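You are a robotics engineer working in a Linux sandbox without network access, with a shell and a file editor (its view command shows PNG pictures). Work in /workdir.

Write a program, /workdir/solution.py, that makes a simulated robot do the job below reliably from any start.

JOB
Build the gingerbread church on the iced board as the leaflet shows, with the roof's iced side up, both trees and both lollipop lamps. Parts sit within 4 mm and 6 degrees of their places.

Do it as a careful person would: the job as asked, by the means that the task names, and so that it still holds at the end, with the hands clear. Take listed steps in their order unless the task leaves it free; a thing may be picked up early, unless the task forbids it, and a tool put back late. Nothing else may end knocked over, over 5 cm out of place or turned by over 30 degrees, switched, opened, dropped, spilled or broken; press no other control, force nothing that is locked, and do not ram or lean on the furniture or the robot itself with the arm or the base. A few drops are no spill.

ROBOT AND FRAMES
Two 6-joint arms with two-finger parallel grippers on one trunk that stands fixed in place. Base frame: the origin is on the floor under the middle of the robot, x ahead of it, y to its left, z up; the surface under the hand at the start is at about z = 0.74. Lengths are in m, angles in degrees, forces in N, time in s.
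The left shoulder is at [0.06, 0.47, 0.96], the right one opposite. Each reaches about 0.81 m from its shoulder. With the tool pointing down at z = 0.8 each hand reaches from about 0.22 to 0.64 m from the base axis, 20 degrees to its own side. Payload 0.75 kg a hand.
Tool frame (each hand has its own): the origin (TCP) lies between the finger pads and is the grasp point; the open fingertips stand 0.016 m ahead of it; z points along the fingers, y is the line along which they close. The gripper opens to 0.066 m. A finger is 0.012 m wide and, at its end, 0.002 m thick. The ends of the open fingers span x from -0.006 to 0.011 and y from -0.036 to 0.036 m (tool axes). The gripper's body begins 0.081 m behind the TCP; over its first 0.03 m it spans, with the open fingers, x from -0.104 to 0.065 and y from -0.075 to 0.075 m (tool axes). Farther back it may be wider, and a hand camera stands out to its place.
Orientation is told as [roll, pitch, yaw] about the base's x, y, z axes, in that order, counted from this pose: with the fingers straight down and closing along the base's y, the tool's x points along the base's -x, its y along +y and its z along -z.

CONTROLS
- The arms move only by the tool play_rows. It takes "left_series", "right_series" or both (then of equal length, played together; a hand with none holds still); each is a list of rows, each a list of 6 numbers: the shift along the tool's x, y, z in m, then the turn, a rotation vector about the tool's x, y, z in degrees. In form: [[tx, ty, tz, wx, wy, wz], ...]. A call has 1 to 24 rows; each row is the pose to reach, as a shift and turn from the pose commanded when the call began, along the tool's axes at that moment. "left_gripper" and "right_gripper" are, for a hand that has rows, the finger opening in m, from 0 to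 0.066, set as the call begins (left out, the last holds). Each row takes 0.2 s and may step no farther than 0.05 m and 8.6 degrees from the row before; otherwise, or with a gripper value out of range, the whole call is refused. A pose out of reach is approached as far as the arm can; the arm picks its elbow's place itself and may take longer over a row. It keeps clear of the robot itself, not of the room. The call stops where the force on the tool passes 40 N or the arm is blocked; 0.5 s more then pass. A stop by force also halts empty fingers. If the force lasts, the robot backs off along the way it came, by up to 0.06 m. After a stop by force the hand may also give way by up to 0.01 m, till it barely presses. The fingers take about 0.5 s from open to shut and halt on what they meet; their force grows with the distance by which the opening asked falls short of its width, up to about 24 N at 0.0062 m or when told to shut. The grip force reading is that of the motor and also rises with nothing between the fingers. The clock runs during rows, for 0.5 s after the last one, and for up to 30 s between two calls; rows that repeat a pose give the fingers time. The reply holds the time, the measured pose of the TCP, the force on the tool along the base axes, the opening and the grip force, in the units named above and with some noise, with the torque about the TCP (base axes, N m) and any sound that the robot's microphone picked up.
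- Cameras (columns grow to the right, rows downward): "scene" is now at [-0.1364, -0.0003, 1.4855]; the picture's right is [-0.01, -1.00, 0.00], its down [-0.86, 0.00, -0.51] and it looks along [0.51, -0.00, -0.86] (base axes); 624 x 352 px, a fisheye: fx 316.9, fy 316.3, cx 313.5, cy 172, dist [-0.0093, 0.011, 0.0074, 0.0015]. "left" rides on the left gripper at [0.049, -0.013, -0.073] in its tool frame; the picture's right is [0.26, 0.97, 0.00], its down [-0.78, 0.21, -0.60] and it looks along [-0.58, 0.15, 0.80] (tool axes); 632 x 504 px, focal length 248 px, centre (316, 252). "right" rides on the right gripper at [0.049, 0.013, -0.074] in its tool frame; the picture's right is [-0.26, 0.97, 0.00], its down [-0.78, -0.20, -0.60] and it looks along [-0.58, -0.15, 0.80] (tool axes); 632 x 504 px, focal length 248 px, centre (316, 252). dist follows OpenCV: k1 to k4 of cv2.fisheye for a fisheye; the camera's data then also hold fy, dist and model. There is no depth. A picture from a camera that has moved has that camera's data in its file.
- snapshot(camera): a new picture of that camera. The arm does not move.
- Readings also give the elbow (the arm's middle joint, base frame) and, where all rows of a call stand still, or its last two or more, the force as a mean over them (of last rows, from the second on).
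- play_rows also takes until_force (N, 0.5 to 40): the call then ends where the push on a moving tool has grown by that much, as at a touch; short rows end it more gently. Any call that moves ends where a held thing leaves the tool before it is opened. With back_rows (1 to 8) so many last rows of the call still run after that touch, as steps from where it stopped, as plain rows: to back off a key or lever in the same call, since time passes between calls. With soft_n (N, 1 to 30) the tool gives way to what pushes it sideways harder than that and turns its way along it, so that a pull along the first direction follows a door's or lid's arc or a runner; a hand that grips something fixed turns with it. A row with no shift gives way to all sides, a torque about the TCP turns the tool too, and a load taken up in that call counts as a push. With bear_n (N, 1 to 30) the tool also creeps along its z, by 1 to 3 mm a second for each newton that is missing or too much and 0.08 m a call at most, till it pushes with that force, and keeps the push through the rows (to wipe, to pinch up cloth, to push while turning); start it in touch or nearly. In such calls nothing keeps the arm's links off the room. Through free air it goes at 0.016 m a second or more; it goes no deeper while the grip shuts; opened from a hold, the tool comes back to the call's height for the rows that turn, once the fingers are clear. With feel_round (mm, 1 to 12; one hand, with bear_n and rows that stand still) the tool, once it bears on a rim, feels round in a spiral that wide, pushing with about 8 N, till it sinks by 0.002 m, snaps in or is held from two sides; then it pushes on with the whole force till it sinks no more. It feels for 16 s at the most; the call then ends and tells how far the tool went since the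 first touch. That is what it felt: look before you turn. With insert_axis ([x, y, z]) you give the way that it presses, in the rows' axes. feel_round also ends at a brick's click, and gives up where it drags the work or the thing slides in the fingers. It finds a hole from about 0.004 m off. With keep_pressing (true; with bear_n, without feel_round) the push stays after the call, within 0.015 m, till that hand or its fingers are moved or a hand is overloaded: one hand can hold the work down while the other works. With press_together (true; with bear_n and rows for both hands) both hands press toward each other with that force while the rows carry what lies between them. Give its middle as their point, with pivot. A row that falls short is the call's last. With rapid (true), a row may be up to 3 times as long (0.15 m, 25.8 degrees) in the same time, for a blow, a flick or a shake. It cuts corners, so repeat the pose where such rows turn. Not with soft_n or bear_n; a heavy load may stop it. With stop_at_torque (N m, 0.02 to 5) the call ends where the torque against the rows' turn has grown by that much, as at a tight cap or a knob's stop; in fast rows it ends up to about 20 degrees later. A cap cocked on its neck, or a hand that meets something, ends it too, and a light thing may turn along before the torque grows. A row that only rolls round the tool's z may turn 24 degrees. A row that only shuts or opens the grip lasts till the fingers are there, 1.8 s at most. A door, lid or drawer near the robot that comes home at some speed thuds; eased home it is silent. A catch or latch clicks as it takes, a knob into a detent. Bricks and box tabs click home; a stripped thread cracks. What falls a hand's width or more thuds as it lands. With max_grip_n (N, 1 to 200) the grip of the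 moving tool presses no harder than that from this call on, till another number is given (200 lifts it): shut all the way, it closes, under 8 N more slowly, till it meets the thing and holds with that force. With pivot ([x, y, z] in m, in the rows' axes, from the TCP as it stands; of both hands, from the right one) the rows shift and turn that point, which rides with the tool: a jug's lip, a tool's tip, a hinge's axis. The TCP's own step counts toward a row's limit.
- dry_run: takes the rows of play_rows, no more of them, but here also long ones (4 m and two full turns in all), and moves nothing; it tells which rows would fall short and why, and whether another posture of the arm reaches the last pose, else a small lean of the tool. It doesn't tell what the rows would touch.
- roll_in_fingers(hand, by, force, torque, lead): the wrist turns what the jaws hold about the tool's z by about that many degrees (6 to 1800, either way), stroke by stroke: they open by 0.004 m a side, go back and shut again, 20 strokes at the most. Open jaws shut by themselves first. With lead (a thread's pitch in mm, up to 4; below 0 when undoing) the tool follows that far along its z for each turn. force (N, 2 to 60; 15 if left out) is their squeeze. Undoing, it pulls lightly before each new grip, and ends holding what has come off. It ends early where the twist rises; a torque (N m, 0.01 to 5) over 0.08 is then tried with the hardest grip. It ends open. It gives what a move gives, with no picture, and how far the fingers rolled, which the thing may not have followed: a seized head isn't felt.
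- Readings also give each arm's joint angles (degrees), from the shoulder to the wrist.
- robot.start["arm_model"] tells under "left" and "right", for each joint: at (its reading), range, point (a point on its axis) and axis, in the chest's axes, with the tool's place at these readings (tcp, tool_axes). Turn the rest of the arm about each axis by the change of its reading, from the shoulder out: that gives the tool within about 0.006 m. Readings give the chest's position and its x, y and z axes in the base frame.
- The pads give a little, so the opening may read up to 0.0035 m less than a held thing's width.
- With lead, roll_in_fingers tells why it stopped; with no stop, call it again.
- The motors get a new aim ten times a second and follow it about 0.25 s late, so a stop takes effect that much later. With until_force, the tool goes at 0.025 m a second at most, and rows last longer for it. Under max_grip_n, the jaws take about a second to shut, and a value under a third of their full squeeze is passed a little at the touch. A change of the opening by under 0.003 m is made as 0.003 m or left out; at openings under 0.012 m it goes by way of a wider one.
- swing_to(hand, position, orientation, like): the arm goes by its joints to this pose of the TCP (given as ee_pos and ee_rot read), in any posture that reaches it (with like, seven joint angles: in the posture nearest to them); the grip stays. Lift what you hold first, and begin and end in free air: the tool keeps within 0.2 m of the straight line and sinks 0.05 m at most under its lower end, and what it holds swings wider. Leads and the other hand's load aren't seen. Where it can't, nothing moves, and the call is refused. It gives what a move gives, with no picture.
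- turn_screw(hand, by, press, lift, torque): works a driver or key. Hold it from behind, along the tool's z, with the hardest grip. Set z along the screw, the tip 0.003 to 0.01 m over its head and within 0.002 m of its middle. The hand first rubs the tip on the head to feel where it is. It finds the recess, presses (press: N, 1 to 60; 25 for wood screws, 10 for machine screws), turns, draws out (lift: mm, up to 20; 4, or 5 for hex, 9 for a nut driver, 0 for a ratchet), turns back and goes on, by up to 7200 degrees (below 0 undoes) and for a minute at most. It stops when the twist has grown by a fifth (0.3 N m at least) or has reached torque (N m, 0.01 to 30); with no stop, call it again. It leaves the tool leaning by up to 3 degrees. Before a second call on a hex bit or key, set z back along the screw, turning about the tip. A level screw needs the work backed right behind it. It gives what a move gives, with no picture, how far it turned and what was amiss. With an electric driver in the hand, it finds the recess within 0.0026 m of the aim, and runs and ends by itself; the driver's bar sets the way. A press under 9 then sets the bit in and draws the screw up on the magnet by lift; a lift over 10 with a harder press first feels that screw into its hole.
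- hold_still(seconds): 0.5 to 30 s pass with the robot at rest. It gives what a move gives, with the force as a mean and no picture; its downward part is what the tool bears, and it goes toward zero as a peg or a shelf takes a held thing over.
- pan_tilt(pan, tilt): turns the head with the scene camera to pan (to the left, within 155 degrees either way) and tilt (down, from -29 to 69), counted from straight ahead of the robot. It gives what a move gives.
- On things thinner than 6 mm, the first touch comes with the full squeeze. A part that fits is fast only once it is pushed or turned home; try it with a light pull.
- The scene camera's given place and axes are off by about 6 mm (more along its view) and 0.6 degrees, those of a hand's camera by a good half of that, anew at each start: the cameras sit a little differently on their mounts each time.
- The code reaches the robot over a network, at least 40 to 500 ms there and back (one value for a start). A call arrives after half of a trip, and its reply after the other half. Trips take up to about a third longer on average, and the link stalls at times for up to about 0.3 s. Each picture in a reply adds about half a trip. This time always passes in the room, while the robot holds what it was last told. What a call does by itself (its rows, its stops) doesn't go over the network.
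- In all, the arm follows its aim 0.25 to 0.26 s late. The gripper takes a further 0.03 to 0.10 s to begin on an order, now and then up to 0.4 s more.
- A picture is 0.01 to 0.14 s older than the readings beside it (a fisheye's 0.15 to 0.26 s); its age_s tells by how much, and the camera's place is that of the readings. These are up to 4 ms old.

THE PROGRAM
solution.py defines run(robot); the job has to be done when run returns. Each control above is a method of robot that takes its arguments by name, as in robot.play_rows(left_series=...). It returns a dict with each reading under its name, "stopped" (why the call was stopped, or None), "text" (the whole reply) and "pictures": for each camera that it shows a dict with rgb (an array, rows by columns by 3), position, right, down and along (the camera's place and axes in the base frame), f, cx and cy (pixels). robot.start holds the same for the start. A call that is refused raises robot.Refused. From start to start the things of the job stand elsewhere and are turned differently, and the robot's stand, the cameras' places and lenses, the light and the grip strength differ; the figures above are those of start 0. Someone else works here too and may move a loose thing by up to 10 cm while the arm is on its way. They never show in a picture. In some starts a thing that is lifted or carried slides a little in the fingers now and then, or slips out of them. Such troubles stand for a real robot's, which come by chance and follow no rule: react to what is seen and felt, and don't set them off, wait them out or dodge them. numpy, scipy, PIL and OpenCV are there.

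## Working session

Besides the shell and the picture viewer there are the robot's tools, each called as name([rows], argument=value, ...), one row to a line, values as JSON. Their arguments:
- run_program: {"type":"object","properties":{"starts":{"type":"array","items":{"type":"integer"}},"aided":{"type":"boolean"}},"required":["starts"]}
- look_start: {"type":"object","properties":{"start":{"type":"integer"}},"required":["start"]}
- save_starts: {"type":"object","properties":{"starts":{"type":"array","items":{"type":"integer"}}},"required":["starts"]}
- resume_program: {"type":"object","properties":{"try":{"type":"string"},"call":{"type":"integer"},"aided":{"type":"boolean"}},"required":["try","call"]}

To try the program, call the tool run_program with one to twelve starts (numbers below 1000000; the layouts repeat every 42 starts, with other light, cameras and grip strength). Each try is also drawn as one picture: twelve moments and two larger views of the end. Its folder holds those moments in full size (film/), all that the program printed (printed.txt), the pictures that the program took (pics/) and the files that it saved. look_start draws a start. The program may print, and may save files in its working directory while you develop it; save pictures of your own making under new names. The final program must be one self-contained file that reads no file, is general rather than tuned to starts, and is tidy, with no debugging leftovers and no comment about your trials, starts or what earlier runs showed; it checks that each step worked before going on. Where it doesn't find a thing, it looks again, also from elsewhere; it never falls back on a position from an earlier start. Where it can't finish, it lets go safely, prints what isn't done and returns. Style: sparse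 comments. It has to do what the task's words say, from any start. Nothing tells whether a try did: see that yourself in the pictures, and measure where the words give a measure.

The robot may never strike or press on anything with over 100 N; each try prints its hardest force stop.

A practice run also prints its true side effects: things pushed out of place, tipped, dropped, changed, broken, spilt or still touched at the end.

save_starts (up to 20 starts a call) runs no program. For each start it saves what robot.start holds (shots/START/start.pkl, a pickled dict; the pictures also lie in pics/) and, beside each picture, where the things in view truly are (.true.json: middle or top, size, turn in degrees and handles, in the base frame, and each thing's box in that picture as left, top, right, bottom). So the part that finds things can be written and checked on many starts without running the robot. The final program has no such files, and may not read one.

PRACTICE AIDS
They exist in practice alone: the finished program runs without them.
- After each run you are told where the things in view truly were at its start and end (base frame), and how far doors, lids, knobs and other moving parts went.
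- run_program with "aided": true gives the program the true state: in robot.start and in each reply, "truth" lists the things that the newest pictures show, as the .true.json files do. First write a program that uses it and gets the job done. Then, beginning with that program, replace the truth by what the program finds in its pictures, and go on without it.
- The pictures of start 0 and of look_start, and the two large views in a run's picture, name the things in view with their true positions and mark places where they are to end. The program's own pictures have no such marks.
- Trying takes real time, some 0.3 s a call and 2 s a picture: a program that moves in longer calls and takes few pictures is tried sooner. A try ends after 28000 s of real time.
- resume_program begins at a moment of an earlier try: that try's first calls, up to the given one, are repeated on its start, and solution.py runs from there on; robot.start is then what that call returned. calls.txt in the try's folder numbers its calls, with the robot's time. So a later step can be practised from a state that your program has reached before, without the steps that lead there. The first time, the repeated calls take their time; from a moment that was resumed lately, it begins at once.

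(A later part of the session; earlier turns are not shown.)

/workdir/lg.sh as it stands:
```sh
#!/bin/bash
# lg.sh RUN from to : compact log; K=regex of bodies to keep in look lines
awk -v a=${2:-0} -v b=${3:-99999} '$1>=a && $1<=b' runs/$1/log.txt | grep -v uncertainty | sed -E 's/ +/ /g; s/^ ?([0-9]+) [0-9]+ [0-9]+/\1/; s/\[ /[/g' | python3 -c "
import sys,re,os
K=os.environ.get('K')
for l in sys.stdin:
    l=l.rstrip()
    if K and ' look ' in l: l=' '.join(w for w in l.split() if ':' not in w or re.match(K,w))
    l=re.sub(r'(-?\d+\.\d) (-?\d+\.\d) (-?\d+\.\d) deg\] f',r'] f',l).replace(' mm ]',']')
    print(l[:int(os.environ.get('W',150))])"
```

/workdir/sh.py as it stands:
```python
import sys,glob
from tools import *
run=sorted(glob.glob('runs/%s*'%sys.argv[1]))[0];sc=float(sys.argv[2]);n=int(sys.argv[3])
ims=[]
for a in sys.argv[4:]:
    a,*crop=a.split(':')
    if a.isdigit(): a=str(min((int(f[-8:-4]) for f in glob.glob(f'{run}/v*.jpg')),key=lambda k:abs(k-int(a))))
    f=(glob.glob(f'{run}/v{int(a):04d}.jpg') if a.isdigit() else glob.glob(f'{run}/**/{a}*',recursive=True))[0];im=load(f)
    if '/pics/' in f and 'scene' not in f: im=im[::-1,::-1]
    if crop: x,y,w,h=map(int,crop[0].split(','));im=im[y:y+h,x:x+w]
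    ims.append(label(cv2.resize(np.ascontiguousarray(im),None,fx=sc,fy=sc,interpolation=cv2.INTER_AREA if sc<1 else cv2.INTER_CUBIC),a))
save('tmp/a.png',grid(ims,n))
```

View /workdir/runs/038_start6/film.png

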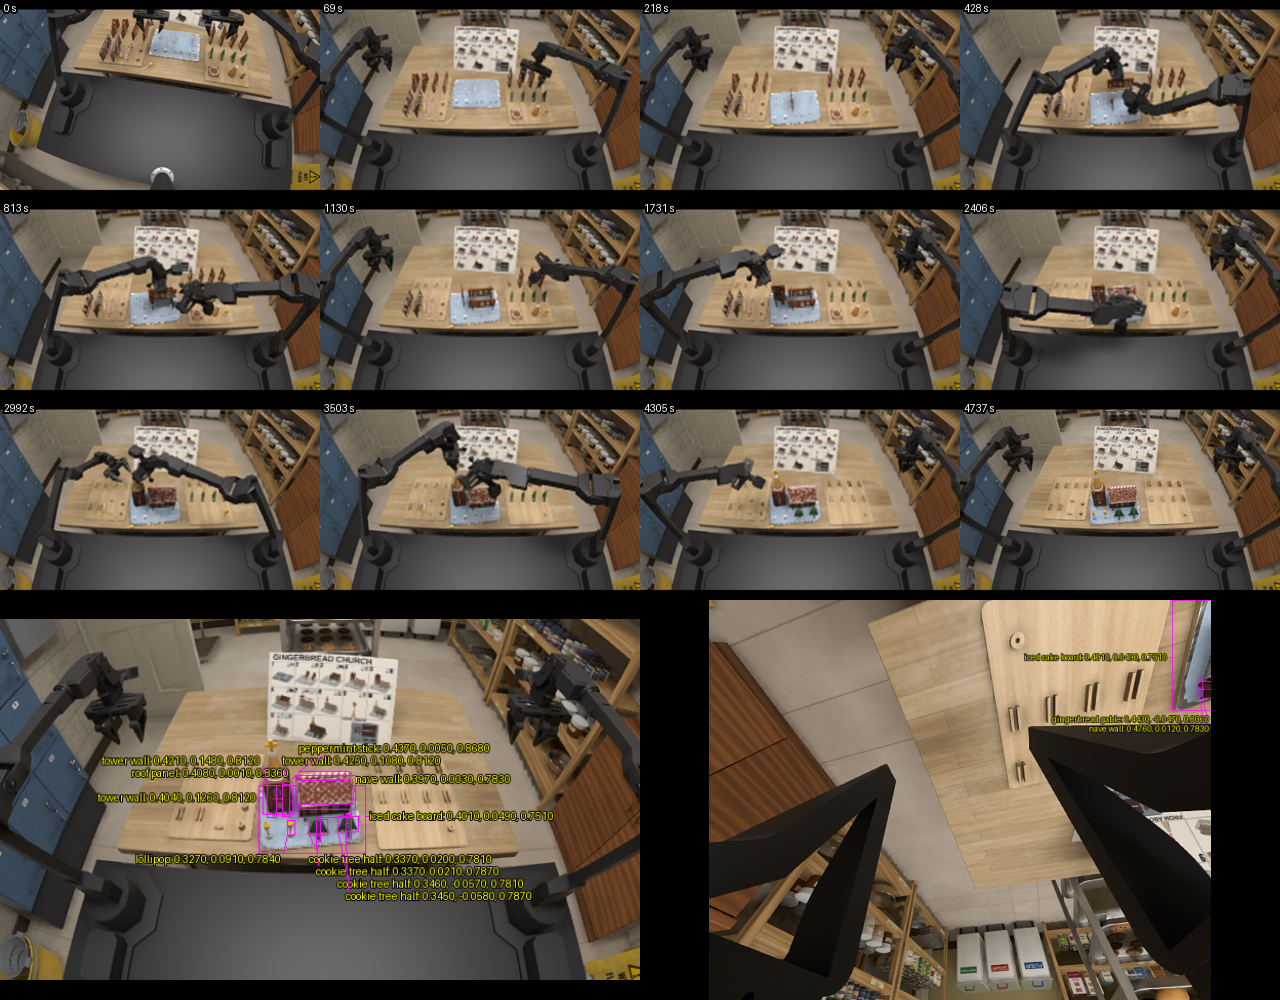

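```bash
cd /workdir && K='lo' W=170 ./lg.sh 038_start6 1344 1480 | grep -v "^[0-9]* look [lr] *$" | grep -v "look [lr] ([0-9.]*s)$"
```

```text
1344 checkpoint 1344
1344 ===== 18 lollipop
1346 look l lotowa11:68/20 lo21:76/95
1346 confirm lollipop True true-est -
1346 plan l [-11. -1. 22.] dir [0.96 0.1 0.26] > r [0. -2. 60.] dir [0.05 -0.5 -0.87] release [-0.0 0.0 4.2 mm 0.0 -0.0 -125.8 deg]
1348 look l lo21:81/117
1349 grip l 13 -> 13.0
1350 line l off [-2.0 -1.0 1.3] f [1.4 0.3 2. ]
1351 line l off [-2.2 -0.3 1.3] f [0.5 0.1 2.1]
1352 grip l 0 -> 3.8
1352 take lollipop [2.7 0.0 0.7 mm 0.0 0.3 -0.0 deg] (11.0s)
1353 line l off [-2.3 1.1 -0.2] f [0.3 1. -4.2]
1353 plan l [-11. -1. 25.] dir [0.96 0.1 0.26] > r [0. 0. 65.] dir [-0. -0.5 -0.87] release [0.0 0.0 4.2 mm 0.0 0.0 -135.0 deg]
1358 look r lotowa10:61/105 lotowa11:72/116 lotrha14:59/34 lotrha15:59/43 lo21:74/93
1358 measure_held lollipop in hand [-12.3 -1.0 25.3 mm -107.8 -6.8 -138.3 deg] true-est - (7.3s)
1361 look r lotowa10:59/106 lotowa11:75/112 lo21:74/97
1362 grip r 34 -> 33.0
1363 line r off [0.2 -1.2 -0.7] f [-2.1 -3.5 1.7]
1364 line r off [-0.9 -0.6 0.4] f [-2.8 -4.7 1.6]
1365 grip r 0 -> 17.2
1365 take lollipop [-0.1 0.0 0.1 mm -0.0 -0.3 0.0 deg] (18.6s)
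1366 grip l 7.2 -> 7.6
1367 grip l 20 -> 19.6
1368 line l off [0.8 2.4 -1.6] f [1.7 -5.5 -4.6]
1370 plan r [0. 0. 65.] dir [-0. -0.5 -0.86] release [0.0 0.0 4.2 mm 0.0 0.0 -135.0 deg]
1373 look r lotowa10:56/41 lotowa11:49/104 lotrha14:60/68 lo21:71/110
1376 look l lotowa10:57/128 lotowa11:54/197 lotrha14:47/88 lotrha15:66/32 lo21:53/52
1379 look l lotowa11:64/136 lotrha14:48/70 lotrha15:64/24 lo21:62/82
1379 measure_held lollipop in hand [0.1 1.4 64.6 mm 109.4 109.4 -31.0 deg] true-est - (26.7s)
1380 line r off [-0.0 -0.6 -0.6] f [0.9 1.2 1.7] part [1.0 -0.3 11.4 mm -0.1 -0.3 0.1 deg]
1381 look l lotowa11:63/136 lotrha14:48/69 lotrha15:65/23 lo21:69/79
1382 line r off [0.4 -0.6 0.7] f [0.3 1. -4.6] part [1.7 0.1 19.0 mm -0.1 -0.4 0.1 deg]
1383 line r off [-0.2 -0.8 0.8] f [0.4 -1.3 2.3] part [1.3 -0.3 12.8 mm 0.0 -0.4 0.1 deg]
1384 line r off [-0.6 0.9 1.1] f [2.3 2.1 -3.8] part [0.1 -0.7 20.8 mm 0.1 -0.2 0.5 deg]
1385 line r off [-0.3 -0.6 -0.1] f [0.2 1.3 2.3] part [0.9 -0.4 11.9 mm 0.0 -0.3 0.1 deg]
1386 line r off [-0.5 0.1 -0.8] f [0.3 0.7 -3.5] part [0.4 -0.9 18.0 mm 0.0 -0.0 0.5 deg]
1387 line r off [0.1 0.8 1.4] f [-1. -2.8 1.7] part [-1.1 0.2 13.4 mm 0.1 0.2 0.1 deg]
1388 line r off [-1.1 -0.1 -0.1] f [0.2 2.2 -4.1] part [-1.4 -1.1 20.3 mm -0.2 0.4 -0.0 deg]
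1389 line r off [-0.8 -0.9 0.6] f [0.6 0.4 2.5] part [0.5 -1.0 12.6 mm -0.0 0.2 0.1 deg]
1390 sink part [0.3 -1.2 6.2 mm -0.0 0.2 0.1 deg] step 6.8 f [0.4 0. 2.5]
1391 sink part [0.2 -1.1 4.6 mm -0.0 0.2 0.1 deg] step 1.5 f [0.3 0.5 3. ]
1392 sink part [1.3 -1.5 1.2 mm -0.2 -0.1 0.0 deg] step 1.5 f [-0.7 -3.1 1.6]
1393 sink part [0.7 -1.0 1.2 mm -0.1 0.1 0.1 deg] step 1.5 f [0.7 0.6 2.6]
1394 sink part [0.2 -0.9 -0.4 mm -0.0 0.2 0.1 deg] step 1.5 f [1. 0.3 2.3]
1395 sink part [0.9 -0.9 -2.7 mm -0.0 0.1 0.0 deg] step 2.0 f [0.4 0.2 2. ]
1395 peck lollipop 9 through (33.6s)
1396 look l lotowa11:61/132 lotrha14:48/66 lotrha15:66/26 lo21:67/67
1397 grip r 19.999999999999996 -> 19.8
1398 grip r 27 -> 26.8
1399 line r off [0.5 0.2 0.9] f [3.3 7.7 -2.9]
1400 look l lotowa11:61/132 lotrha14:46/70 lotrha15:60/27 lo21:69/76
1401 look r lotowa10:54/25 lotowa11:68/139 lotrha14:59/128 lo21:75/101
1401 placed 18 lollipop [0.2 -0.2 -0.2 mm 1.9 2.3 0.8 deg] true-est -
1404 checkpoint 1404
1404 ===== 19 lollipop
1407 look r lotrha14:56/92 lotrha15:52/79 lo21:66/84
1412 look l lotrha14:59/86 lotrha15:65/71 lo21:72/84
1412 hunt lollipop [262. 181. 747.] 0.64 [0.04 -0.99 0.13] [7.7 0.3 -0.9] tilt 83 yaw -5.0
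1415 look l lotowa10:62/162 lotowa11:59/195 lo22:70/121
1418 look l lo22:63/120
1418 confirm lollipop True true-est [7.7 0.1 -0.4] tilt 83 yaw -5.0 (14.6s)
1418 search lollipop (38.0s)
1418 plan l [-12. 3. 25.] dir [0.97 -0.25 -0. ] > r [0. 0. 65.] dir [-0.43 -0.25 -0.87] release [0.0 0.0 4.2 mm 0.0 0.0 -60.6 deg]
1420 look l lo22:60/113
1421 grip l 13 -> 12.0
1422 line l off [-0.0 0.9 1.0] f [0.9 -0.5 2.9]
1423 line l off [-0.3 1.4 0.3] f [0.8 -0.2 3. ]
1424 grip l 0 -> 2.8
1424 take lollipop [-1.9 -0.0 0.7 mm 0.0 -0.4 -0.0 deg] (9.3s)
1425 line l off [-0.7 1.3 0.0] f [-1.3 0.1 -3.6]
1425 plan l [-11. 3. 23.] dir [0.97 -0.25 -0.01] > r [0. 0. 65.] dir [-0.35 -0.35 -0.87] release [0.0 0.0 4.2 mm 0.0 0.0 -75.0 deg]
1429 look r lotowa10:53/138 lotowa11:52/141 lotrha14:55/65 lotrha15:67/60 lo21:76/68 lo22:66/93
1429 measure_held lollipop in hand [-13.2 3.2 23.0 mm 118.4 -16.4 120.9 deg] true-est [6.7 0.7 0.9] tilt 65 yaw -42.0 (21.4s)
1433 look r lo22:56/101
1434 grip r 34 -> 34.8
1435 line r off [-1.4 -0.0 -1.2] f [-2.3 -3.1 2.3]
1436 line r off [-0.3 -1.0 -1.1] f [-2.3 -3.6 2.8]
1437 grip r 0 -> 16.4
1437 take lollipop [-0.0 0.0 -0.2 mm 0.0 0.1 -0.0 deg] (25.2s)
1438 grip l 6.4 -> 7.4
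1439 grip l 20 -> 20.4
1440 line l off [2.4 0.1 -2.0] f [-0.1 -1.5 -4. ]
1442 plan r [0. 0. 65.] dir [-0.35 -0.35 -0.87] release [0.0 0.0 4.2 mm 0.0 -0.0 -75.0 deg]
1446 look r lotowa10:44/97 lotowa11:53/90 lo21:81/16 lo22:59/118
1448 look l lo21:51/93 lo22:59/93
1451 look l lotowa10:54/121 lotowa11:58/76 lo21:50/28 lo22:57/89
1451 measure_held lollipop in hand [0.4 -0.1 65.2 mm 150.9 62.3 -39.4 deg] true-est [7.2 0.8 0.5] tilt 1 yaw -106.0 (18.9s)
1452 line r off [-1.2 0.2 0.5] f [0.2 1.4 3.3] part [-0.5 -1.3 12.5 mm -0.0 0.1 -0.1 deg]
1453 look l lotowa10:55/123 lotowa11:60/77 lo21:49/12 lo22:56/86
1454 line r off [0.4 0.8 2.8] f [0.5 1.6 -2.2] part [-2.2 -0.2 22.1 mm 0.2 0.6 -0.2 deg]
1455 line r off [0.6 0.7 1.9] f [-2.7 -6.3 1. ] part [-1.2 0.8 13.9 mm 0.1 0.4 0.1 deg]
1456 line r off [0.1 0.4 0.6] f [3.1 5.4 -2.8] part [-1.6 1.0 21.5 mm 0.2 0.5 0.1 deg]
1457 line r off [-0.3 -0.8 -0.2] f [0.8 0.1 2. ] part [0.6 -0.5 11.8 mm -0.1 0.1 -0.0 deg]
1458 sink part [1.5 -1.0 3.5 mm -0.1 -0.3 -0.1 deg] step 6.4 f [0.8 -1.1 1.1]
1459 sink part [1.1 -0.9 3.0 mm -0.0 -0.2 -0.1 deg] step 1.5 f [0.9 -2.3 2.1]
1460 sink part [1.2 -1.0 0.8 mm -0.1 -0.3 -0.1 deg] step 1.5 f [-0.8 -2.4 1.9]
1461 sink part [1.1 -1.3 -1.2 mm -0.1 -0.3 -0.1 deg] step 1.5 f [0. -1.9 2.2]
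1462 sink part [0.9 -1.3 -1.7 mm -0.1 -0.3 -0.1 deg] step 1.5 f [0. -0.6 2. ]
1463 sink part [1.0 -1.5 -3.3 mm -0.1 -0.3 -0.1 deg] step 2.0 f [-0.4 -2.3 1.6]
1463 peck lollipop 9 through (24.5s)
1464 look l lotowa10:56/118 lotowa11:60/80 lo22:52/68
1465 grip r 19.2 -> 18.8
1466 grip r 27 -> 26.8
1467 line r off [-0.5 0.4 0.5] f [4.9 10.9 -2.5]
1468 look l lotowa10:58/118 lotowa11:60/80 lo21:69/50 lo22:61/104
1469 look r lotowa10:51/106 lotowa11:53/51 lo21:57/101 lo22:58/96
1469 placed 19 lollipop [-0.3 -0.9 -0.5 mm 1.3 0.8 0.7 deg] true-est [8.1 0.5 -0. ] tilt 2 yaw -106.0
1474 look r lotrha14:48/65 lotrha15:49/90
1474 confirm upper tree half True true-est [7.5 -0. 0.6] tilt 0 yaw -174.0 (6.5s)
1474 inspect done (7.4s)
1475 final 0 gable [1.0 -0.4 -0.2 mm -0.2 -0.1 -0.3 deg] miss 0.23
1475 final 1 gable [1.0 -0.1 -0.3 mm -0.3 -0.0 0.2 deg] miss 0.27
1475 final 2 nave wall [-0.2 0.5 -0.3 mm 0.3 0.1 0.3 deg] miss 0.13
1475 final 3 nave wall [-0.6 0.7 -0.3 mm 0.1 -0.1 -0.3 deg] miss 0.23
1475 final 4 lower tower wall [1.2 1.3 -0.0 mm -0.0 -0.2 0.0 deg] miss 0.41
1475 final 5 lower tower wall [0.9 1.1 -0.2 mm -0.0 -0.1 -0.2 deg] miss 0.36
1475 final 6 upper tower wall [-1.0 2.3 -0.4 mm 0.3 0.1 -0.1 deg] miss 0.53
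1475 final 7 upper tower wall [-1.2 2.5 -0.4 mm 0.5 0.1 0.9 deg] miss 0.57
1475 final 8 roof panel [-1.9 0.5 0.3 mm 0.4 0.1 -0.3 deg] miss 0.47
1475 final 9 roof panel [2.2 0.5 1.0 mm -0.1 0.2 0.0 deg] miss 0.64
1475 final 10 cap [-0.3 3.6 0.1 mm 0.0 0.0 1.0 deg] miss 0.90
1475 final 11 candy cane [-2.1 0.4 2.5 mm 0.2 -0.1 -0.2 deg] miss 0.83
1475 final 12 spire [0.4 3.6 0.7 mm 0.0 -0.1 1.8 deg] miss 0.93
1475 final 13 cross [-0.0 3.1 -0.1 mm -0.2 0.0 -0.4 deg] miss 0.79
1475 final 14 lower tree half [0.6 0.7 -0.4 mm 0.1 -0.1 0.1 deg] miss 0.22
1475 final 15 lower tree half [0.8 0.6 -0.1 mm 0.2 -0.4 -0.0 deg] miss 0.19
1475 final 16 upper tree half [0.3 -0.1 -0.5 mm -0.0 -0.2 0.3 deg] miss 0.14
1475 final 17 upper tree half [-0.2 -1.5 -0.5 mm -0.4 -0.1 -0.3 deg] miss 0.35
1475 final 18 lollipop [0.7 -0.7 -0.3 mm 1.3 1.7 -0.4 deg] miss 0.59
1475 final 19 lollipop [-0.3 -0.9 -0.5 mm 1.3 0.8 0.7 deg] miss 0.44
1476 truth scene [{'name': 'iced cake board', 'centre': [0.401, 0.049, 0.751], 'size': [0.28, 0.215, 0.023], 'yaw': -83.0, 'tilt': 0, 'foot_top_z': [0.74, 0.763]}, {'name
1477 truth left [{'name': 'iced cake board', 'centre': [0.401, 0.049, 0.751], 'size': [0.28, 0.215, 0.023], 'yaw': -83.0, 'tilt': 0, 'foot_top_z': [0.74, 0.763]}, {'name'
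1478 truth right [{'name': 'iced cake board', 'centre': [0.401, 0.049, 0.751], 'size': [0.28, 0.215, 0.023], 'yaw': -83.0, 'tilt': 0, 'foot_top_z': [0.74, 0.763]}, {'name
1478 end [array([0.24, -0.21, 0.58, -0.4 , 1.33, -0.03]), array([0.06, 0.19, -0.18, -0.2 , 2.39, -0.78])]
```

```bash
cd /workdir && cat src/f_hand.py src/g_routes.py
```

```text
# ---------------------------------------------------------------- one arm

class Hand:
    """An arm with its calibration, its friction model and the pose last commanded."""

    RESIDUAL = spread(0.06, 0.35)
    WIDE = 66

    def __init__(self, world, side, reply):
        self.world, self.side = world, side
        self.joints = Joints(world, side)
        self.tool = Body(world, 'tool', self.joints, EYE, self.RESIDUAL)
        self.mount = inv(read_tool(reply, side)) @ read_camera(reply['pictures'][side])
        self.camera = Body(world, 'camera', self.tool, self.mount, spread(0.5, (3, 3, 5)))
        self.joints.q = self.command = inverse(side, read_tool(reply, side))[0]
        self.held, self.width, self.opening, self.adrift = None, 0, self.WIDE, False
        # Per joint, how far the command leads it: a constant, dry friction, sag by weight, friction by weight.
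        self.lead = np.array([[0] * 6, [0.33, 0.03, 0.22, 0.1, 0.12, 0.28], [0, 1.35, 1.15, 5.5, 3.3, 2], [0, 0.78, 0.2, 1.5, 0.5, 0]]).T * DEG
        self.lead_P = np.array([np.diag((0.15 * row + [0.05 * DEG, 0.05 * DEG, 0, 0]) ** 2) for row in self.lead])
        world.hands.append(self)

    @property
    def q(self):
        return self.joints.q + self.joints.local

    def read(self, tool):
        travel = apart(forward(self.side, self.joints.q), tool)
        self.joints.q = inverse(self.side, tool)[0]
        self.world.fade(self.tool, np.exp(-(travel[0] / 150 + travel[1] / 40)), self.RESIDUAL)

    def solve(self, T):
        return inverse(self.side, T @ inv(self.tool.local))

    def arm(self, q):
        return list(zip((UPPER_ARM_SHAPE, FOREARM_SHAPE), links(self.side, q)[1:]))

    def placed(self):
        return self.arm(self.q) + gripper(self.tool.pose, self.opening)

    def skin(self, q, opening=None, loaded=True):
        frames = links(self.side, q)
        parts = [(UPPER_ARM_SHAPE.skin[5:], frames[1]), (FOREARM_SHAPE.skin, frames[2]),
                 (gripper_skin(round(opening or self.opening)), frames[5] @ self.tool.local)]
        if self.held and loaded:
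            parts.append((self.held.shape.skin, frames[5] @ self.tool.local @ self.held.local))
        return np.concatenate([placed_skin(*p) for p in parts])

    def lead_terms(self, q, direction):
        load = weight_torques(self.side, q)
        return np.c_[np.ones(6), direction, load, direction * np.abs(load)]

    def learn(self, direction, travel):
        """Updates the friction model of the joints that have just slid to a stop."""
        self.lead_P[:, 0, 0] += (0.01 * DEG) ** 2
        for j in np.nonzero(direction * travel > 0.3 * DEG)[0]:
            h, P = self.lead_terms(self.joints.q, direction)[j], self.lead_P[j]
            gain = P @ h / (h @ P @ h + (0.2 * DEG) ** 2)
            self.lead[j] += gain * np.clip(self.command[j] - self.joints.q[j] - h @ self.lead[j], -0.4 * DEG, 0.4 * DEG)
            P -= np.outer(gain, h @ P)


def eased(count):
    """Progress from 0 to 1 in steps of at most 1 / count, slower at both ends."""
    steps = np.r_[0.3, 0.65, np.ones(max(0, int(np.ceil(count - 2.05)))), 0.65, 0.3, 0.15] if count > 1 else np.array([0.6, 0.4])
    return np.cumsum(steps) / steps.sum()


def between(A, B, t):
    return pose(A[:3, :3] @ expm(t * logm(inv(A) @ B))[:3, :3], A[:3, 3] + t * (B[:3, 3] - A[:3, 3]))


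class Motion:
    """Plays joint paths as rows and keeps the readings."""

    def __init__(self, robot):
        self.robot, self.world, self.reply = robot, World(), robot.start
        self.hands = [Hand(self.world, side, robot.start) for side in SIDES]

    def other(self, hand):
        return self.hands[hand is self.hands[0]]

    def note(self, reply):
        self.reply = reply
        for hand in self.hands:
            hand.read(read_tool(reply, hand.side))
            hand.opening = reply[hand.side + '_opening'] / MM

    def anchor(self, hand, q):
        """An absolute move, after which the commanded pose is known."""
        hand.command, hand.adrift = q + dot(hand.lead_terms(q, np.zeros(6)), hand.lead), True
        T = forward(hand.side, hand.command)
        angles = Rotation.from_matrix((T @ DOWN)[:3, :3]).as_euler('xyz', degrees=True)
        like = np.insert(q * READING_SIGN[hand.side] / DEG, 2, 0)
        with contextlib.suppress(self.robot.Refused):
            self.note(self.robot.swing_to(hand=hand.side, position=T[:3, 3].tolist(), orientation=angles.tolist(), like=like.tolist()))
            hand.adrift = bool(self.reply['stopped'])

    def play(self, hand, commands, opening=None, **options):
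        if opening is not None:
            options[hand.side + '_gripper'] = float(opening * MM)
        for k in range(0, len(commands), 24):
            chunk, origin = commands[k:k + 24], inv(forward(hand.side, hand.command))
            twists = [logm(origin @ forward(hand.side, q)) for q in chunk]
            rows = [np.r_[t[3:], t[:3] / DEG].tolist() for t in twists]
            try:
                self.note(self.robot.play_rows(**{hand.side + '_series': rows}, **options))
                trouble = self.reply['stopped'] or ('out of reach' if 'out of reach' in self.reply['text'] else None)
            except self.robot.Refused as refusal:
                trouble = str(refusal)
            if trouble:
                self.anchor(hand, hand.joints.q)
                raise Failed('the %s arm stopped: %s' % (hand.side, trouble))
            hand.command = chunk[-1]

    def follow(self, hand, path, hold=1, **options):
        """Plays true joint angles, leading each joint by its sag and by its drag the way it is going."""
        path = np.array([hand.q, *path]) - hand.joints.local
        direction, commands, turning = np.zeros(6), [], path[0].copy()
        for k in range(1, len(path)):
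            ahead = path[min(k + 1, len(path) - 1)] - path[k - 1]
            new = np.where(np.abs(ahead) > 0.02 * DEG, np.sign(ahead), direction)
            turning, direction = np.where(new != direction, path[k - 1], turning), new
            commands.append(path[k] + dot(hand.lead_terms(path[k], direction), hand.lead))
        self.play(hand, commands + commands[-1:] * hold, **options)
        hand.learn(direction, hand.joints.q - turning)

    def joint_path(self, hand, corners, pace):
        path = []
        for a, b in zip([hand.q] + corners, corners):
            poses = [forward(hand.side, a + t * (b - a)) for t in np.linspace(0, 1, 7)]
            mm, degrees = 6 * np.max([apart(A, B) for A, B in zip(poses, poses[1:])], axis=0)
            path += [a + t * (b - a) for t in eased(max(mm / pace, max(degrees, np.abs(b - a).max() / DEG) / 7))]
        return path

    def line_path(self, hand, A, B, pace):
        mm, degrees = apart(A, B)
        path, margin = hand.solve(np.array([between(A, B, t) for t in eased(max(mm / pace, degrees / 4))]))
        if margin.min() < -5 or np.abs(np.diff([hand.q, *path], axis=0)).max() > 25 * DEG:
            raise Failed('a straight move is out of reach')
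        return list(path)

    def line(self, hand, T, pace=12, **options):
        self.follow(hand, self.line_path(hand, hand.tool.pose, T, pace), **options)

    def sink(self, hand, mm):
        """Goes on straight down with the lead unchanged, which is steadier than a new move."""
        self.play(hand, list(hand.command - hand.q + self.line_path(hand, hand.tool.pose, shift(z=-mm) @ hand.tool.pose, 2)))

    def grip(self, hand, opening, rows=2, **options):
        self.play(hand, [hand.command] * rows, opening, **options)


# ---------------------------------------------------------------- getting about

PLATFORM = Shape().box((500, 1400, 130), BLACK, shift(-45, 0, 705), step=900).done()
MAST = Shape().box((300, 400, 900), BLACK, shift(-180, 0, 800), step=900).done()
ARM_BASE = Shape().box((210, 210, 90), BLACK, shift(z=-135), step=900).box((110, 110, 70), BLACK, shift(z=-45), step=900).done()
TABLE_TOP = Shape().box((1000, 1800, 60), WOOD, shift(600, 0, 680), step=900).done()
LEAFLET = Shape().box((60, 520, 340), WHITE, shift(110, -220, -8) @ turn('y', 15) @ shift(30), step=900).done()
UNSEEN = Shape().box((400, 1400, 90), WOOD, shift(400, 0, 740), step=900).done()


class Routes(Motion):
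    """Moves through free air around everything that is known."""

    def __init__(self, robot):
        super().__init__(robot)
        self.rng = np.random.default_rng(0)
        self.leaflet_anchor, self.surveyed = None, False

    def home(self, hand):
        return inverse(hand.side, shift(370, 450 if hand.side == 'left' else -450, 1070) @ DOWN)[0]

    def obstacles(self, without=(), arms=(), extra=()):
        placed = self.world.placed(without) + [(PLATFORM, EYE), (MAST, EYE), (TABLE_TOP, EYE), *extra]
        placed += [(ARM_BASE, moved(EYE, SHOULDER[side])) for side in SIDES] + [s for hand in arms for s in hand.placed()]
        if self.leaflet_anchor is not None:
            placed.append((LEAFLET, self.leaflet_anchor))
        return Obstacles(placed + ([] if self.surveyed else [(UNSEEN, EYE)]))

    def route(self, hand, goal, margin):
        """Corners of a joint-space path; it may come as close as its two ends are only near them."""
        obstacles = self.obstacles([hand.held], [self.other(hand)])
        ends = [hand.q, goal]
        end_poses = [forward(hand.side, q) for q in ends]
        end_room = [obstacles.clearance(hand.skin(q), reach=margin) for q in ends]
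        if end_room[1] < 0:
            return None

        def free(q):
            T = forward(hand.side, q)
            need = min(margin, *(room - 1.5 + 0.12 * max(sum(apart(T, E)) - 15, 0) for E, room in zip(end_poses, end_room)))
            return obstacles.clearance(hand.skin(q), reach=margin) >= need - 0.01

        @functools.cache
        def passable(i, j):
            a, b = nodes[i], nodes[j]
            count = int(np.abs(b - a) @ [0.55, 0.55, 0.4, 0.25, 0.25, 0.12] / (16 * MM)) + 2
            return all(free(a + t * (b - a)) for t in self.rng.permutation(np.arange(1, count + 1) / count))

        vias = [moved(T @ shift(z=-back), [0, 0, up * MM] + inward * MM * unit(SHOULDER[hand.side] - T[:3, 3]))
                for T in end_poses for back, up, inward in ((0, 45, 0), (45, 0, 0), (30, 110, 30), (0, 200, 70), (110, 30, 30))]
        qs, margins = inverse(hand.side, np.array(vias))
        raised = [np.r_[a[0], a[1] - up * DEG, a[2], b[3:]] for a in ends for up, b in ((10, a), (30, ends[0]), (30, ends[1]))]
        nodes = ends + list(qs[margins > 0]) + raised + [self.home(hand)]
        for _ in range(3):
            Q = np.array(nodes) * [1, 1, 1, 0.5, 0.6, 0.35]
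            lengths = norm(Q[:, None] - Q) + 0.12
            while True:
                before = shortest_path(lengths, indices=0, return_predecessors=True)[1]
                chain = [1]
                while before[chain[0]] >= 0:
                    chain.insert(0, int(before[chain[0]]))
                bad = next((edge for edge in zip(chain, chain[1:]) if not passable(*edge)), None)
                if not bad:
                    break
                lengths[bad] = lengths[bad[::-1]] = 0
            if len(chain) > 1:
                return [nodes[k] for k in chain[1:]]
            mixes = [nodes[a] + (nodes[b] - nodes[a]) * self.rng.random(6) - [0, 0.3, 0, 0, 0, 0] * self.rng.random(6)
                     for a, b in self.rng.integers(len(nodes), size=(24, 2))]
            nearby = [end + self.rng.normal(0, 9 * DEG, 6) for _ in range(12) for end in ends]
            for samples in (mixes, nearby):
                nodes += [q for q in np.clip(samples, LOWEST, HIGHEST) if free(q)][:8]
        return None

    def travel(self, hand, goal, opening=None):
        """Moves to true joint angles if there is a free way."""
        present, hand.opening = hand.opening, opening or hand.opening
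        corners = self.route(hand, goal, 22) or self.route(hand, goal, 10)
        hand.opening = present
        if corners:
            self.follow(hand, self.joint_path(hand, corners, 30 if hand.held else 42), opening=opening)
            if hand.adrift or apart(forward(hand.side, goal), forward(hand.side, hand.q))[0] > 8:
                self.anchor(hand, goal - hand.joints.local)
        return bool(corners)

    def go(self, hand, T, opening=None):
        goal, margin = hand.solve(T)
        if margin < -3 or not self.travel(hand, goal, opening):
            raise Failed('no free way for the %s arm' % hand.side)

    def park(self, hand):
        """Sends the arm home; the other one makes way first if it has to."""
        if np.abs(hand.q - self.home(hand)).max() > 4 * DEG and not self.travel(hand, self.home(hand)):
            self.travel(self.other(hand), self.home(self.other(hand)))
            self.go(hand, forward(hand.side, self.home(hand)))
```

```bash
cd /workdir && K='lo2|bo' W=190 ./lg.sh 038_start6 0 47 ; grep -n "lo22\|lollipop" runs/038_start6/log.txt | awk '$2<1344' | sed -E 's/ +/ /g' | awk '{printf "%s:", $2; for(i=5;i<=NF;i++) if($i ~ /lo22|lollipop/) printf "%s ", $i; printf "| "}' | cut -c1-2500
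```

```text
1 anchor left adrift False off [-0.07 0.6 -0.45 0.01 -0.25 -0.07]
2 anchor right adrift False off [0.18 0.7 -0.59 -0.08 0.2 0.18]
10 look l (8.6s)
12 look l bo0:66/539 (4.8s)
12 hunt lollipop [375. 336. 748.] 0.74 [-0.99 -0.12 -0. ] -
14 look l lo21:82/58 (5.5s)
16 look l bo0:68/533 (6.7s)
18 look l bo0:68/627
20 look l bo0:66/593
23 look r (7.4s)
23 hunt spire [342. -290. 789.] 0.77 [-0. 0. 1.] -
25 look r bo0:63/191
25 hunt cap [332. -183. 757.] 0.69 [0.06 -0.02 1. ] - (7.8s)
27 look r
29 look r bo0:61/716
31 look r bo0:60/628
33 look r bo0:65/553
34 survey
36 look l bo0:67/310
37 grip l 34 -> 34.0
38 line l off [1.2 0.8 0.8] f [-0.5 0.3 2.7]
39 line l off [0.5 0.1 -0.4] f [0.9 0.2 2.8]
40 grip l 0 -> 17.2
41 line l off [3.5 -0.3 0.6] f [6.7 -5.9 -3.9]
43 grip l 40 -> 39.6
44 line l off [1.1 -0.1 0.5] f [1.2 -1.1 -4. ]
45 look l bo0:70/234
46 draw_board_near [392.02 49.15 750.37] -83.5 (22.5s)
46 draw_board_near [392.02 49.15 750.37] -83.5
46 draw_board_near [392.02 49.15 750.37] -83.5
46 checkpoint 46
46 ===== 0 gable
46 plan l [3. 0. 99.] dir [-0. -0. -1.] release [0.0 0.0 0.0 mm 0.0 0.0 180.0 deg]
12:lollipop | 
```

```bash
cd /workdir && python3 sh.py 038_start6 0.5 3 12 14 16 18 20 45 && cat src/h_sight.py
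```

```text
# ---------------------------------------------------------------- finding things

RACKS = {
    'left tray': [(kind, shift(x, y)) for kind, x, ys in (('nave wall', 0, (0, 66)), ('gable', 0, (134, 200)),
                                                          ('roof panel', -170, (134, 200))) for y in ys]
                 + [('candy cane', shift(-170, 66, 13) @ turn('y', 90))],
    'right tray': [(tier + kind, shift(x, -y)) for kind, x in ((' tower wall', 0), (' tree half', -115))
                   for tier, y in zip(('lower', 'lower', 'upper', 'upper'), RACK_PITCH)]
                  + [('cross', shift(-230, -185, 12) @ turn('z', 90))],
}
LOOSE = ('cap', 'spire', 'lollipop', 'lollipop')
RESTS = {'cap': [EYE, turn('x', 180)], 'spire': [EYE, turn('y', 99)], 'lollipop': [turn('y', 83), EYE],
         'candy cane': [turn('y', 90)]}
PLATE_RESTS = [turn('x', 90), turn('x', -90), EYE]
TELLTALE = {'spire': WAFFLE, 'lollipop': YELLOW, 'cross': YELLOW, 'candy cane': RED, 'lower tree half': GREEN,
            'upper tree half': GREEN}


def template(items):
    return (np.concatenate([apply(T, SHAPES[kind].core[:24]) for kind, T in items]),
            np.concatenate([SHAPES[kind].core_hue[:24] for kind, _ in items]))


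def board_template():
    icing = np.stack(np.meshgrid(np.linspace(-124, 124, 13), np.linspace(-92, 92, 10), [0]), -1).reshape(-1, 3) * MM
    beads = SHAPES['board'].balls[1::2, :3]
    icing = icing[norm(icing[:, None] - beads).min(1) > 13 * MM]
    return np.r_[icing, beads], np.r_[np.full(len(icing), BLUE), np.full(len(beads), WHITE)]


class Sight(Routes):
    """Takes pictures, picks viewpoints and searches for things."""

    def __init__(self, robot):
        super().__init__(robot)
        world = self.world
        self.neck = Body(world, 'neck', None, EYE, spread(0, 0))
        self.head = Body(world, 'camera', self.neck, EYE, spread(0.6, (5, 5, 9)))
        self.board, *self.trays = (Body(world, kind, None, EYE, spread(0, 0)) for kind in ('board', *RACKS))
        self.parts = [Body(world, kind, tray, T, spread((0.5, 0.2, 5 if kind == 'cross' else 0.4), (0.7, 0.3, 0.3)))
                      for tray in self.trays for kind, T in RACKS[tray.kind]]
        self.parts += [Body(world, kind, None, EYE, spread(0, 0)) for kind in LOOSE]
        self.things = [self.board, *self.trays, *self.parts]
        for b in self.things:
            b.known = False
        self.gains = {}
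        self.lens = {side: Picture(robot.start['pictures'][side], np.ones(3)) for side in SIDES}

    def picture(self, name, camera):
        data = self.robot.snapshot(camera=name)['pictures'][name]
        if name == 'scene':
            self.neck.local = read_camera(data)
        else:
            hand = self.hands[SIDES.index(name)]
            hand.read(read_camera(data) @ inv(hand.mount))
        if name not in self.gains:
            self.gains[name] = Picture(data, np.ones(3)).balance(camera.pose)
        return Picture(data, self.gains[name])

    def look(self, hand, suspects=()):
        """Takes a picture and fits what is near; the suspects may have slid or been pushed."""
        picture, eye = self.picture(hand.side, hand.camera), hand.camera.pose[:3, 3]
        saved = self.world.save()
        self.world.absorb(picture, hand.camera, [b for b in self.things if b in suspects or norm(b.middle - eye) < 380 * MM])
        if not self.surveyed and self.world.agreement() < World.GOOD - 0.05:
            self.world.load(saved)
            return None
        for body in suspects:
            if body.seen > 25 and body.fit < World.GOOD:
                if body.parent in [h.tool for h in self.hands]:
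                    self.world.refit(picture, hand.camera, body, spread((1.5, 7, 1.5), (4, 0.5, 4)), body.parent.pose)
                else:
                    sigma = spread(3, 4) if body in self.parts else level(3, 8)
                    self.world.refit(picture, hand.camera, body, sigma, moved(EYE, body.middle))
        for body in self.things:
            if body.seen > 40:
                body.strikes = 0 if body.fit > World.GOOD else body.strikes + (body.fit < World.FAIR)
        return picture

    def find_big(self, picture, body):
        """Searches the head camera's picture for the board or a tray with what stands in its racks."""
        standing = [(b.kind, b.local) for b in self.parts if b.parent is body]
        if body is self.board:
            points = [np.concatenate(column) for column in zip(board_template(), *[template([item]) for item in standing])]
            T, spans = shift(450, 50, 750), (250, 400, 180)
        else:
            points, T, spans = template(standing), shift(500, 300 if body is self.trays[0] else -100, 748), (220, 330, 36)
        for steps, blur in (((12, 12, 9), 3), ((4, 4, 3), 1.5), ((1.5, 1.5, 1), 1)):
            score, T = picture.sweep(self.head.pose, *points, T, spans, steps, blur)
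            spans = 1.5 * np.array(steps)
        if body is self.board:
            score, T = max((picture.sweep(self.head.pose, *points, T @ turn('z', a), (8, 8, 3), (2, 2, 1), 1) for a in (0, 180)),
                           key=lambda found: found[0])
        if score < 0.25:
            return False
        self.world.attach(body, None, T, level(2.5, 14))
        for b in self.parts:
            b.known |= b.parent is body
        return True

    def hunt(self, body, picture, camera):
        """Tries resting poses at each unexplained patch of the body's colour. Returns whether one fitted."""
        world, shape, eye = self.world, body.shape, camera.pose
        hue, body.known = TELLTALE.get(body.kind, BROWN), False
        count, labels, stats, _ = cv2.connectedComponentsWithStats((picture.hue_map(hue, 1) > 0.6).astype(np.uint8))
        scenery, guesses = world.scenery(eye), []
        for k in 1 + np.argsort(-stats[1:, 4])[:30]:
            if stats[k, 4] < 12:
                break
            rays = picture.rays(eye, self.rng.permutation(np.argwhere(labels == k)[:, ::-1])[:300])
            rays = rays[np.isin(scenery.hue[scenery.cast(rays)[1]], (ANY, WOOD, BLUE, WHITE))]
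            if len(rays) < max(10, min(stats[k, 4], 300) / 4) or rays[:, 2].mean() > -0.2:
                continue
            for rest in RESTS.get(body.kind, PLATE_RESTS):
                anchor = apply(rest, shape.core[shape.core_hue == hue].mean(0))
                height = TABLE + 5 * MM + anchor[2] - apply(rest, shape.corners)[:, 2].min()
                spot = eye[:3, 3] + rays.mean(0) * (height - eye[2, 3]) / rays[:, 2].mean()
                if 0.15 < spot[0] < 0.75 and abs(spot[1]) < 0.85 and norm(spot - eye[:3, 3]) < 0.45:
                    points, step = apply(rest, shape.core) - anchor, 1 + shape.radius / MM / 20
                    score, T = picture.sweep(eye, points, shape.core_hue, moved(EYE, spot), (4 * step, 4 * step, 180), (step, step, 4), 1)
                    guesses.append((score, T @ moved(rest, -anchor)))
        saved, best = world.save(), (0, None, 0)
        others = [b for b in self.parts if b.known]
        for score, T in sorted(guesses, key=lambda guess: -guess[0])[:4]:
            world.attach(body, None, T, spread(5, (4, 4, 4)), moved(EYE, apply(T, shape.middle)))
            world.update(picture, camera, [body], guess=world.coarse_step(picture, camera, [body]))
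            evidence, core = (body.fit - 0.55) * body.seen, apply(body.pose, shape.core)
            if score > 0.45 and body.fit > 0.62 and evidence > max(best[0], 5) and picture.shows(picture.pixels(eye, core)).all():
                if all(np.mean(b.shape.distance(apply(inv(b.pose), core)) < MM) < 0.1 for b in others):
                    best = evidence, world.save(), body.fit
            world.load(saved)
        if best[1]:
            body.fit = best[2]
            world.load(best[1])
            world.loosen(body, spread(3, 3), moved(EYE, body.middle))
        return body.known

    def viewpoints(self, hand, focus, distances, count, extra=(), elevations=(8, 70), room=15):
        """Free postures whose camera has the focus before or between the open fingers."""
        azimuth, elevation, roll, aim, distance = self.rng.uniform(*zip((0, 360), elevations, (0, 360), (4, 32), distances), (3000, 5)).T
        sight = Rotation.from_euler('ZYZ', np.c_[azimuth, 90 + elevation, roll], degrees=True)
        poses = np.tile(EYE, (len(aim), 1, 1))
        poses[:, :3, :3] = (sight * Rotation.from_rotvec(np.outer(aim, [0, DEG, 0]))).as_matrix()
        poses[:, :3, 3] = focus - sight.apply(np.outer(distance, [0, 0, MM])) - poses[:, :3, :3] @ hand.camera.local[:3, 3]
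        qs, margins = hand.solve(poses)
        obstacles = self.obstacles(arms=[self.other(hand)], extra=extra)
        free = (q for q in qs[margins > 5][:400] if obstacles.clearance(hand.skin(q, Hand.WIDE), reach=room + 1) > room)
        return list(itertools.islice(free, count))

    def best_views(self, hand, bodies, error, candidates):
        """Sorts postures by the variance that a picture of the bodies would leave in `error` (rows over the state)."""
        world, present, ranked = self.world, hand.joints.q, []
        G = np.concatenate([world.jacobian(b) for b in bodies])
        prior, cross = G @ world.P @ G.T, error @ world.P @ G.T
        for q in candidates:
            hand.joints.q = q - hand.joints.local
            found = world.outlines(self.lens[hand.side], hand.camera, bodies, 0)
            wobble = np.tile(adjoint(hand.camera.pose) * spread(0.15, 0.6), (len(bodies), 1))
            H = np.zeros_like(prior)
            for b, o in found.items():
                k = slice(6 * bodies.index(b), 6 * bodies.index(b) + 6)
                H[k, k] = (o.jacobian.T * o.trust * np.where(o.behind == o.hue, 0.1, 0.7)) @ o.jacobian
            noise = wobble @ wobble.T + block_diag(*[sight_error(b, hand.camera.pose) for b in bodies])
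            gain = np.linalg.solve(np.eye(len(H)) + H @ (prior + noise), H)
            left = np.trace(error @ world.P @ error.T - cross @ gain @ cross.T)
            ranked.append(np.sqrt(max(left, 0)) * (1 + 0.05 * norm(hand.joints.q - present)))
        hand.joints.q = present
        return [candidates[k] for k in np.argsort(ranked)]

    def watch(self, hand, focus, bodies, error, distances=(140, 270), suspects=(), **limits):
        """Takes a picture from the most telling viewpoint that the arm can get to."""
        for q in self.best_views(hand, bodies, error, self.viewpoints(hand, focus, distances, 24, **limits))[:4]:
            if self.travel(hand, q, Hand.WIDE):
                return self.look(hand, suspects)
        return None

    def error_rows(self, body, others, frame, levers):
        """Rows over the state: the body's error against the others, in mm, at a frame with these levers for turns."""
        J = self.world.jacobian(body) - np.mean([self.world.jacobian(b) for b in others], axis=0)
        return np.r_[levers, np.ones(3) / MM][:, None] * (adjoint(inv(frame)) @ J)

    def uncertainty(self, error):
        return np.sqrt(np.trace(error @ self.world.P @ error.T))
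```

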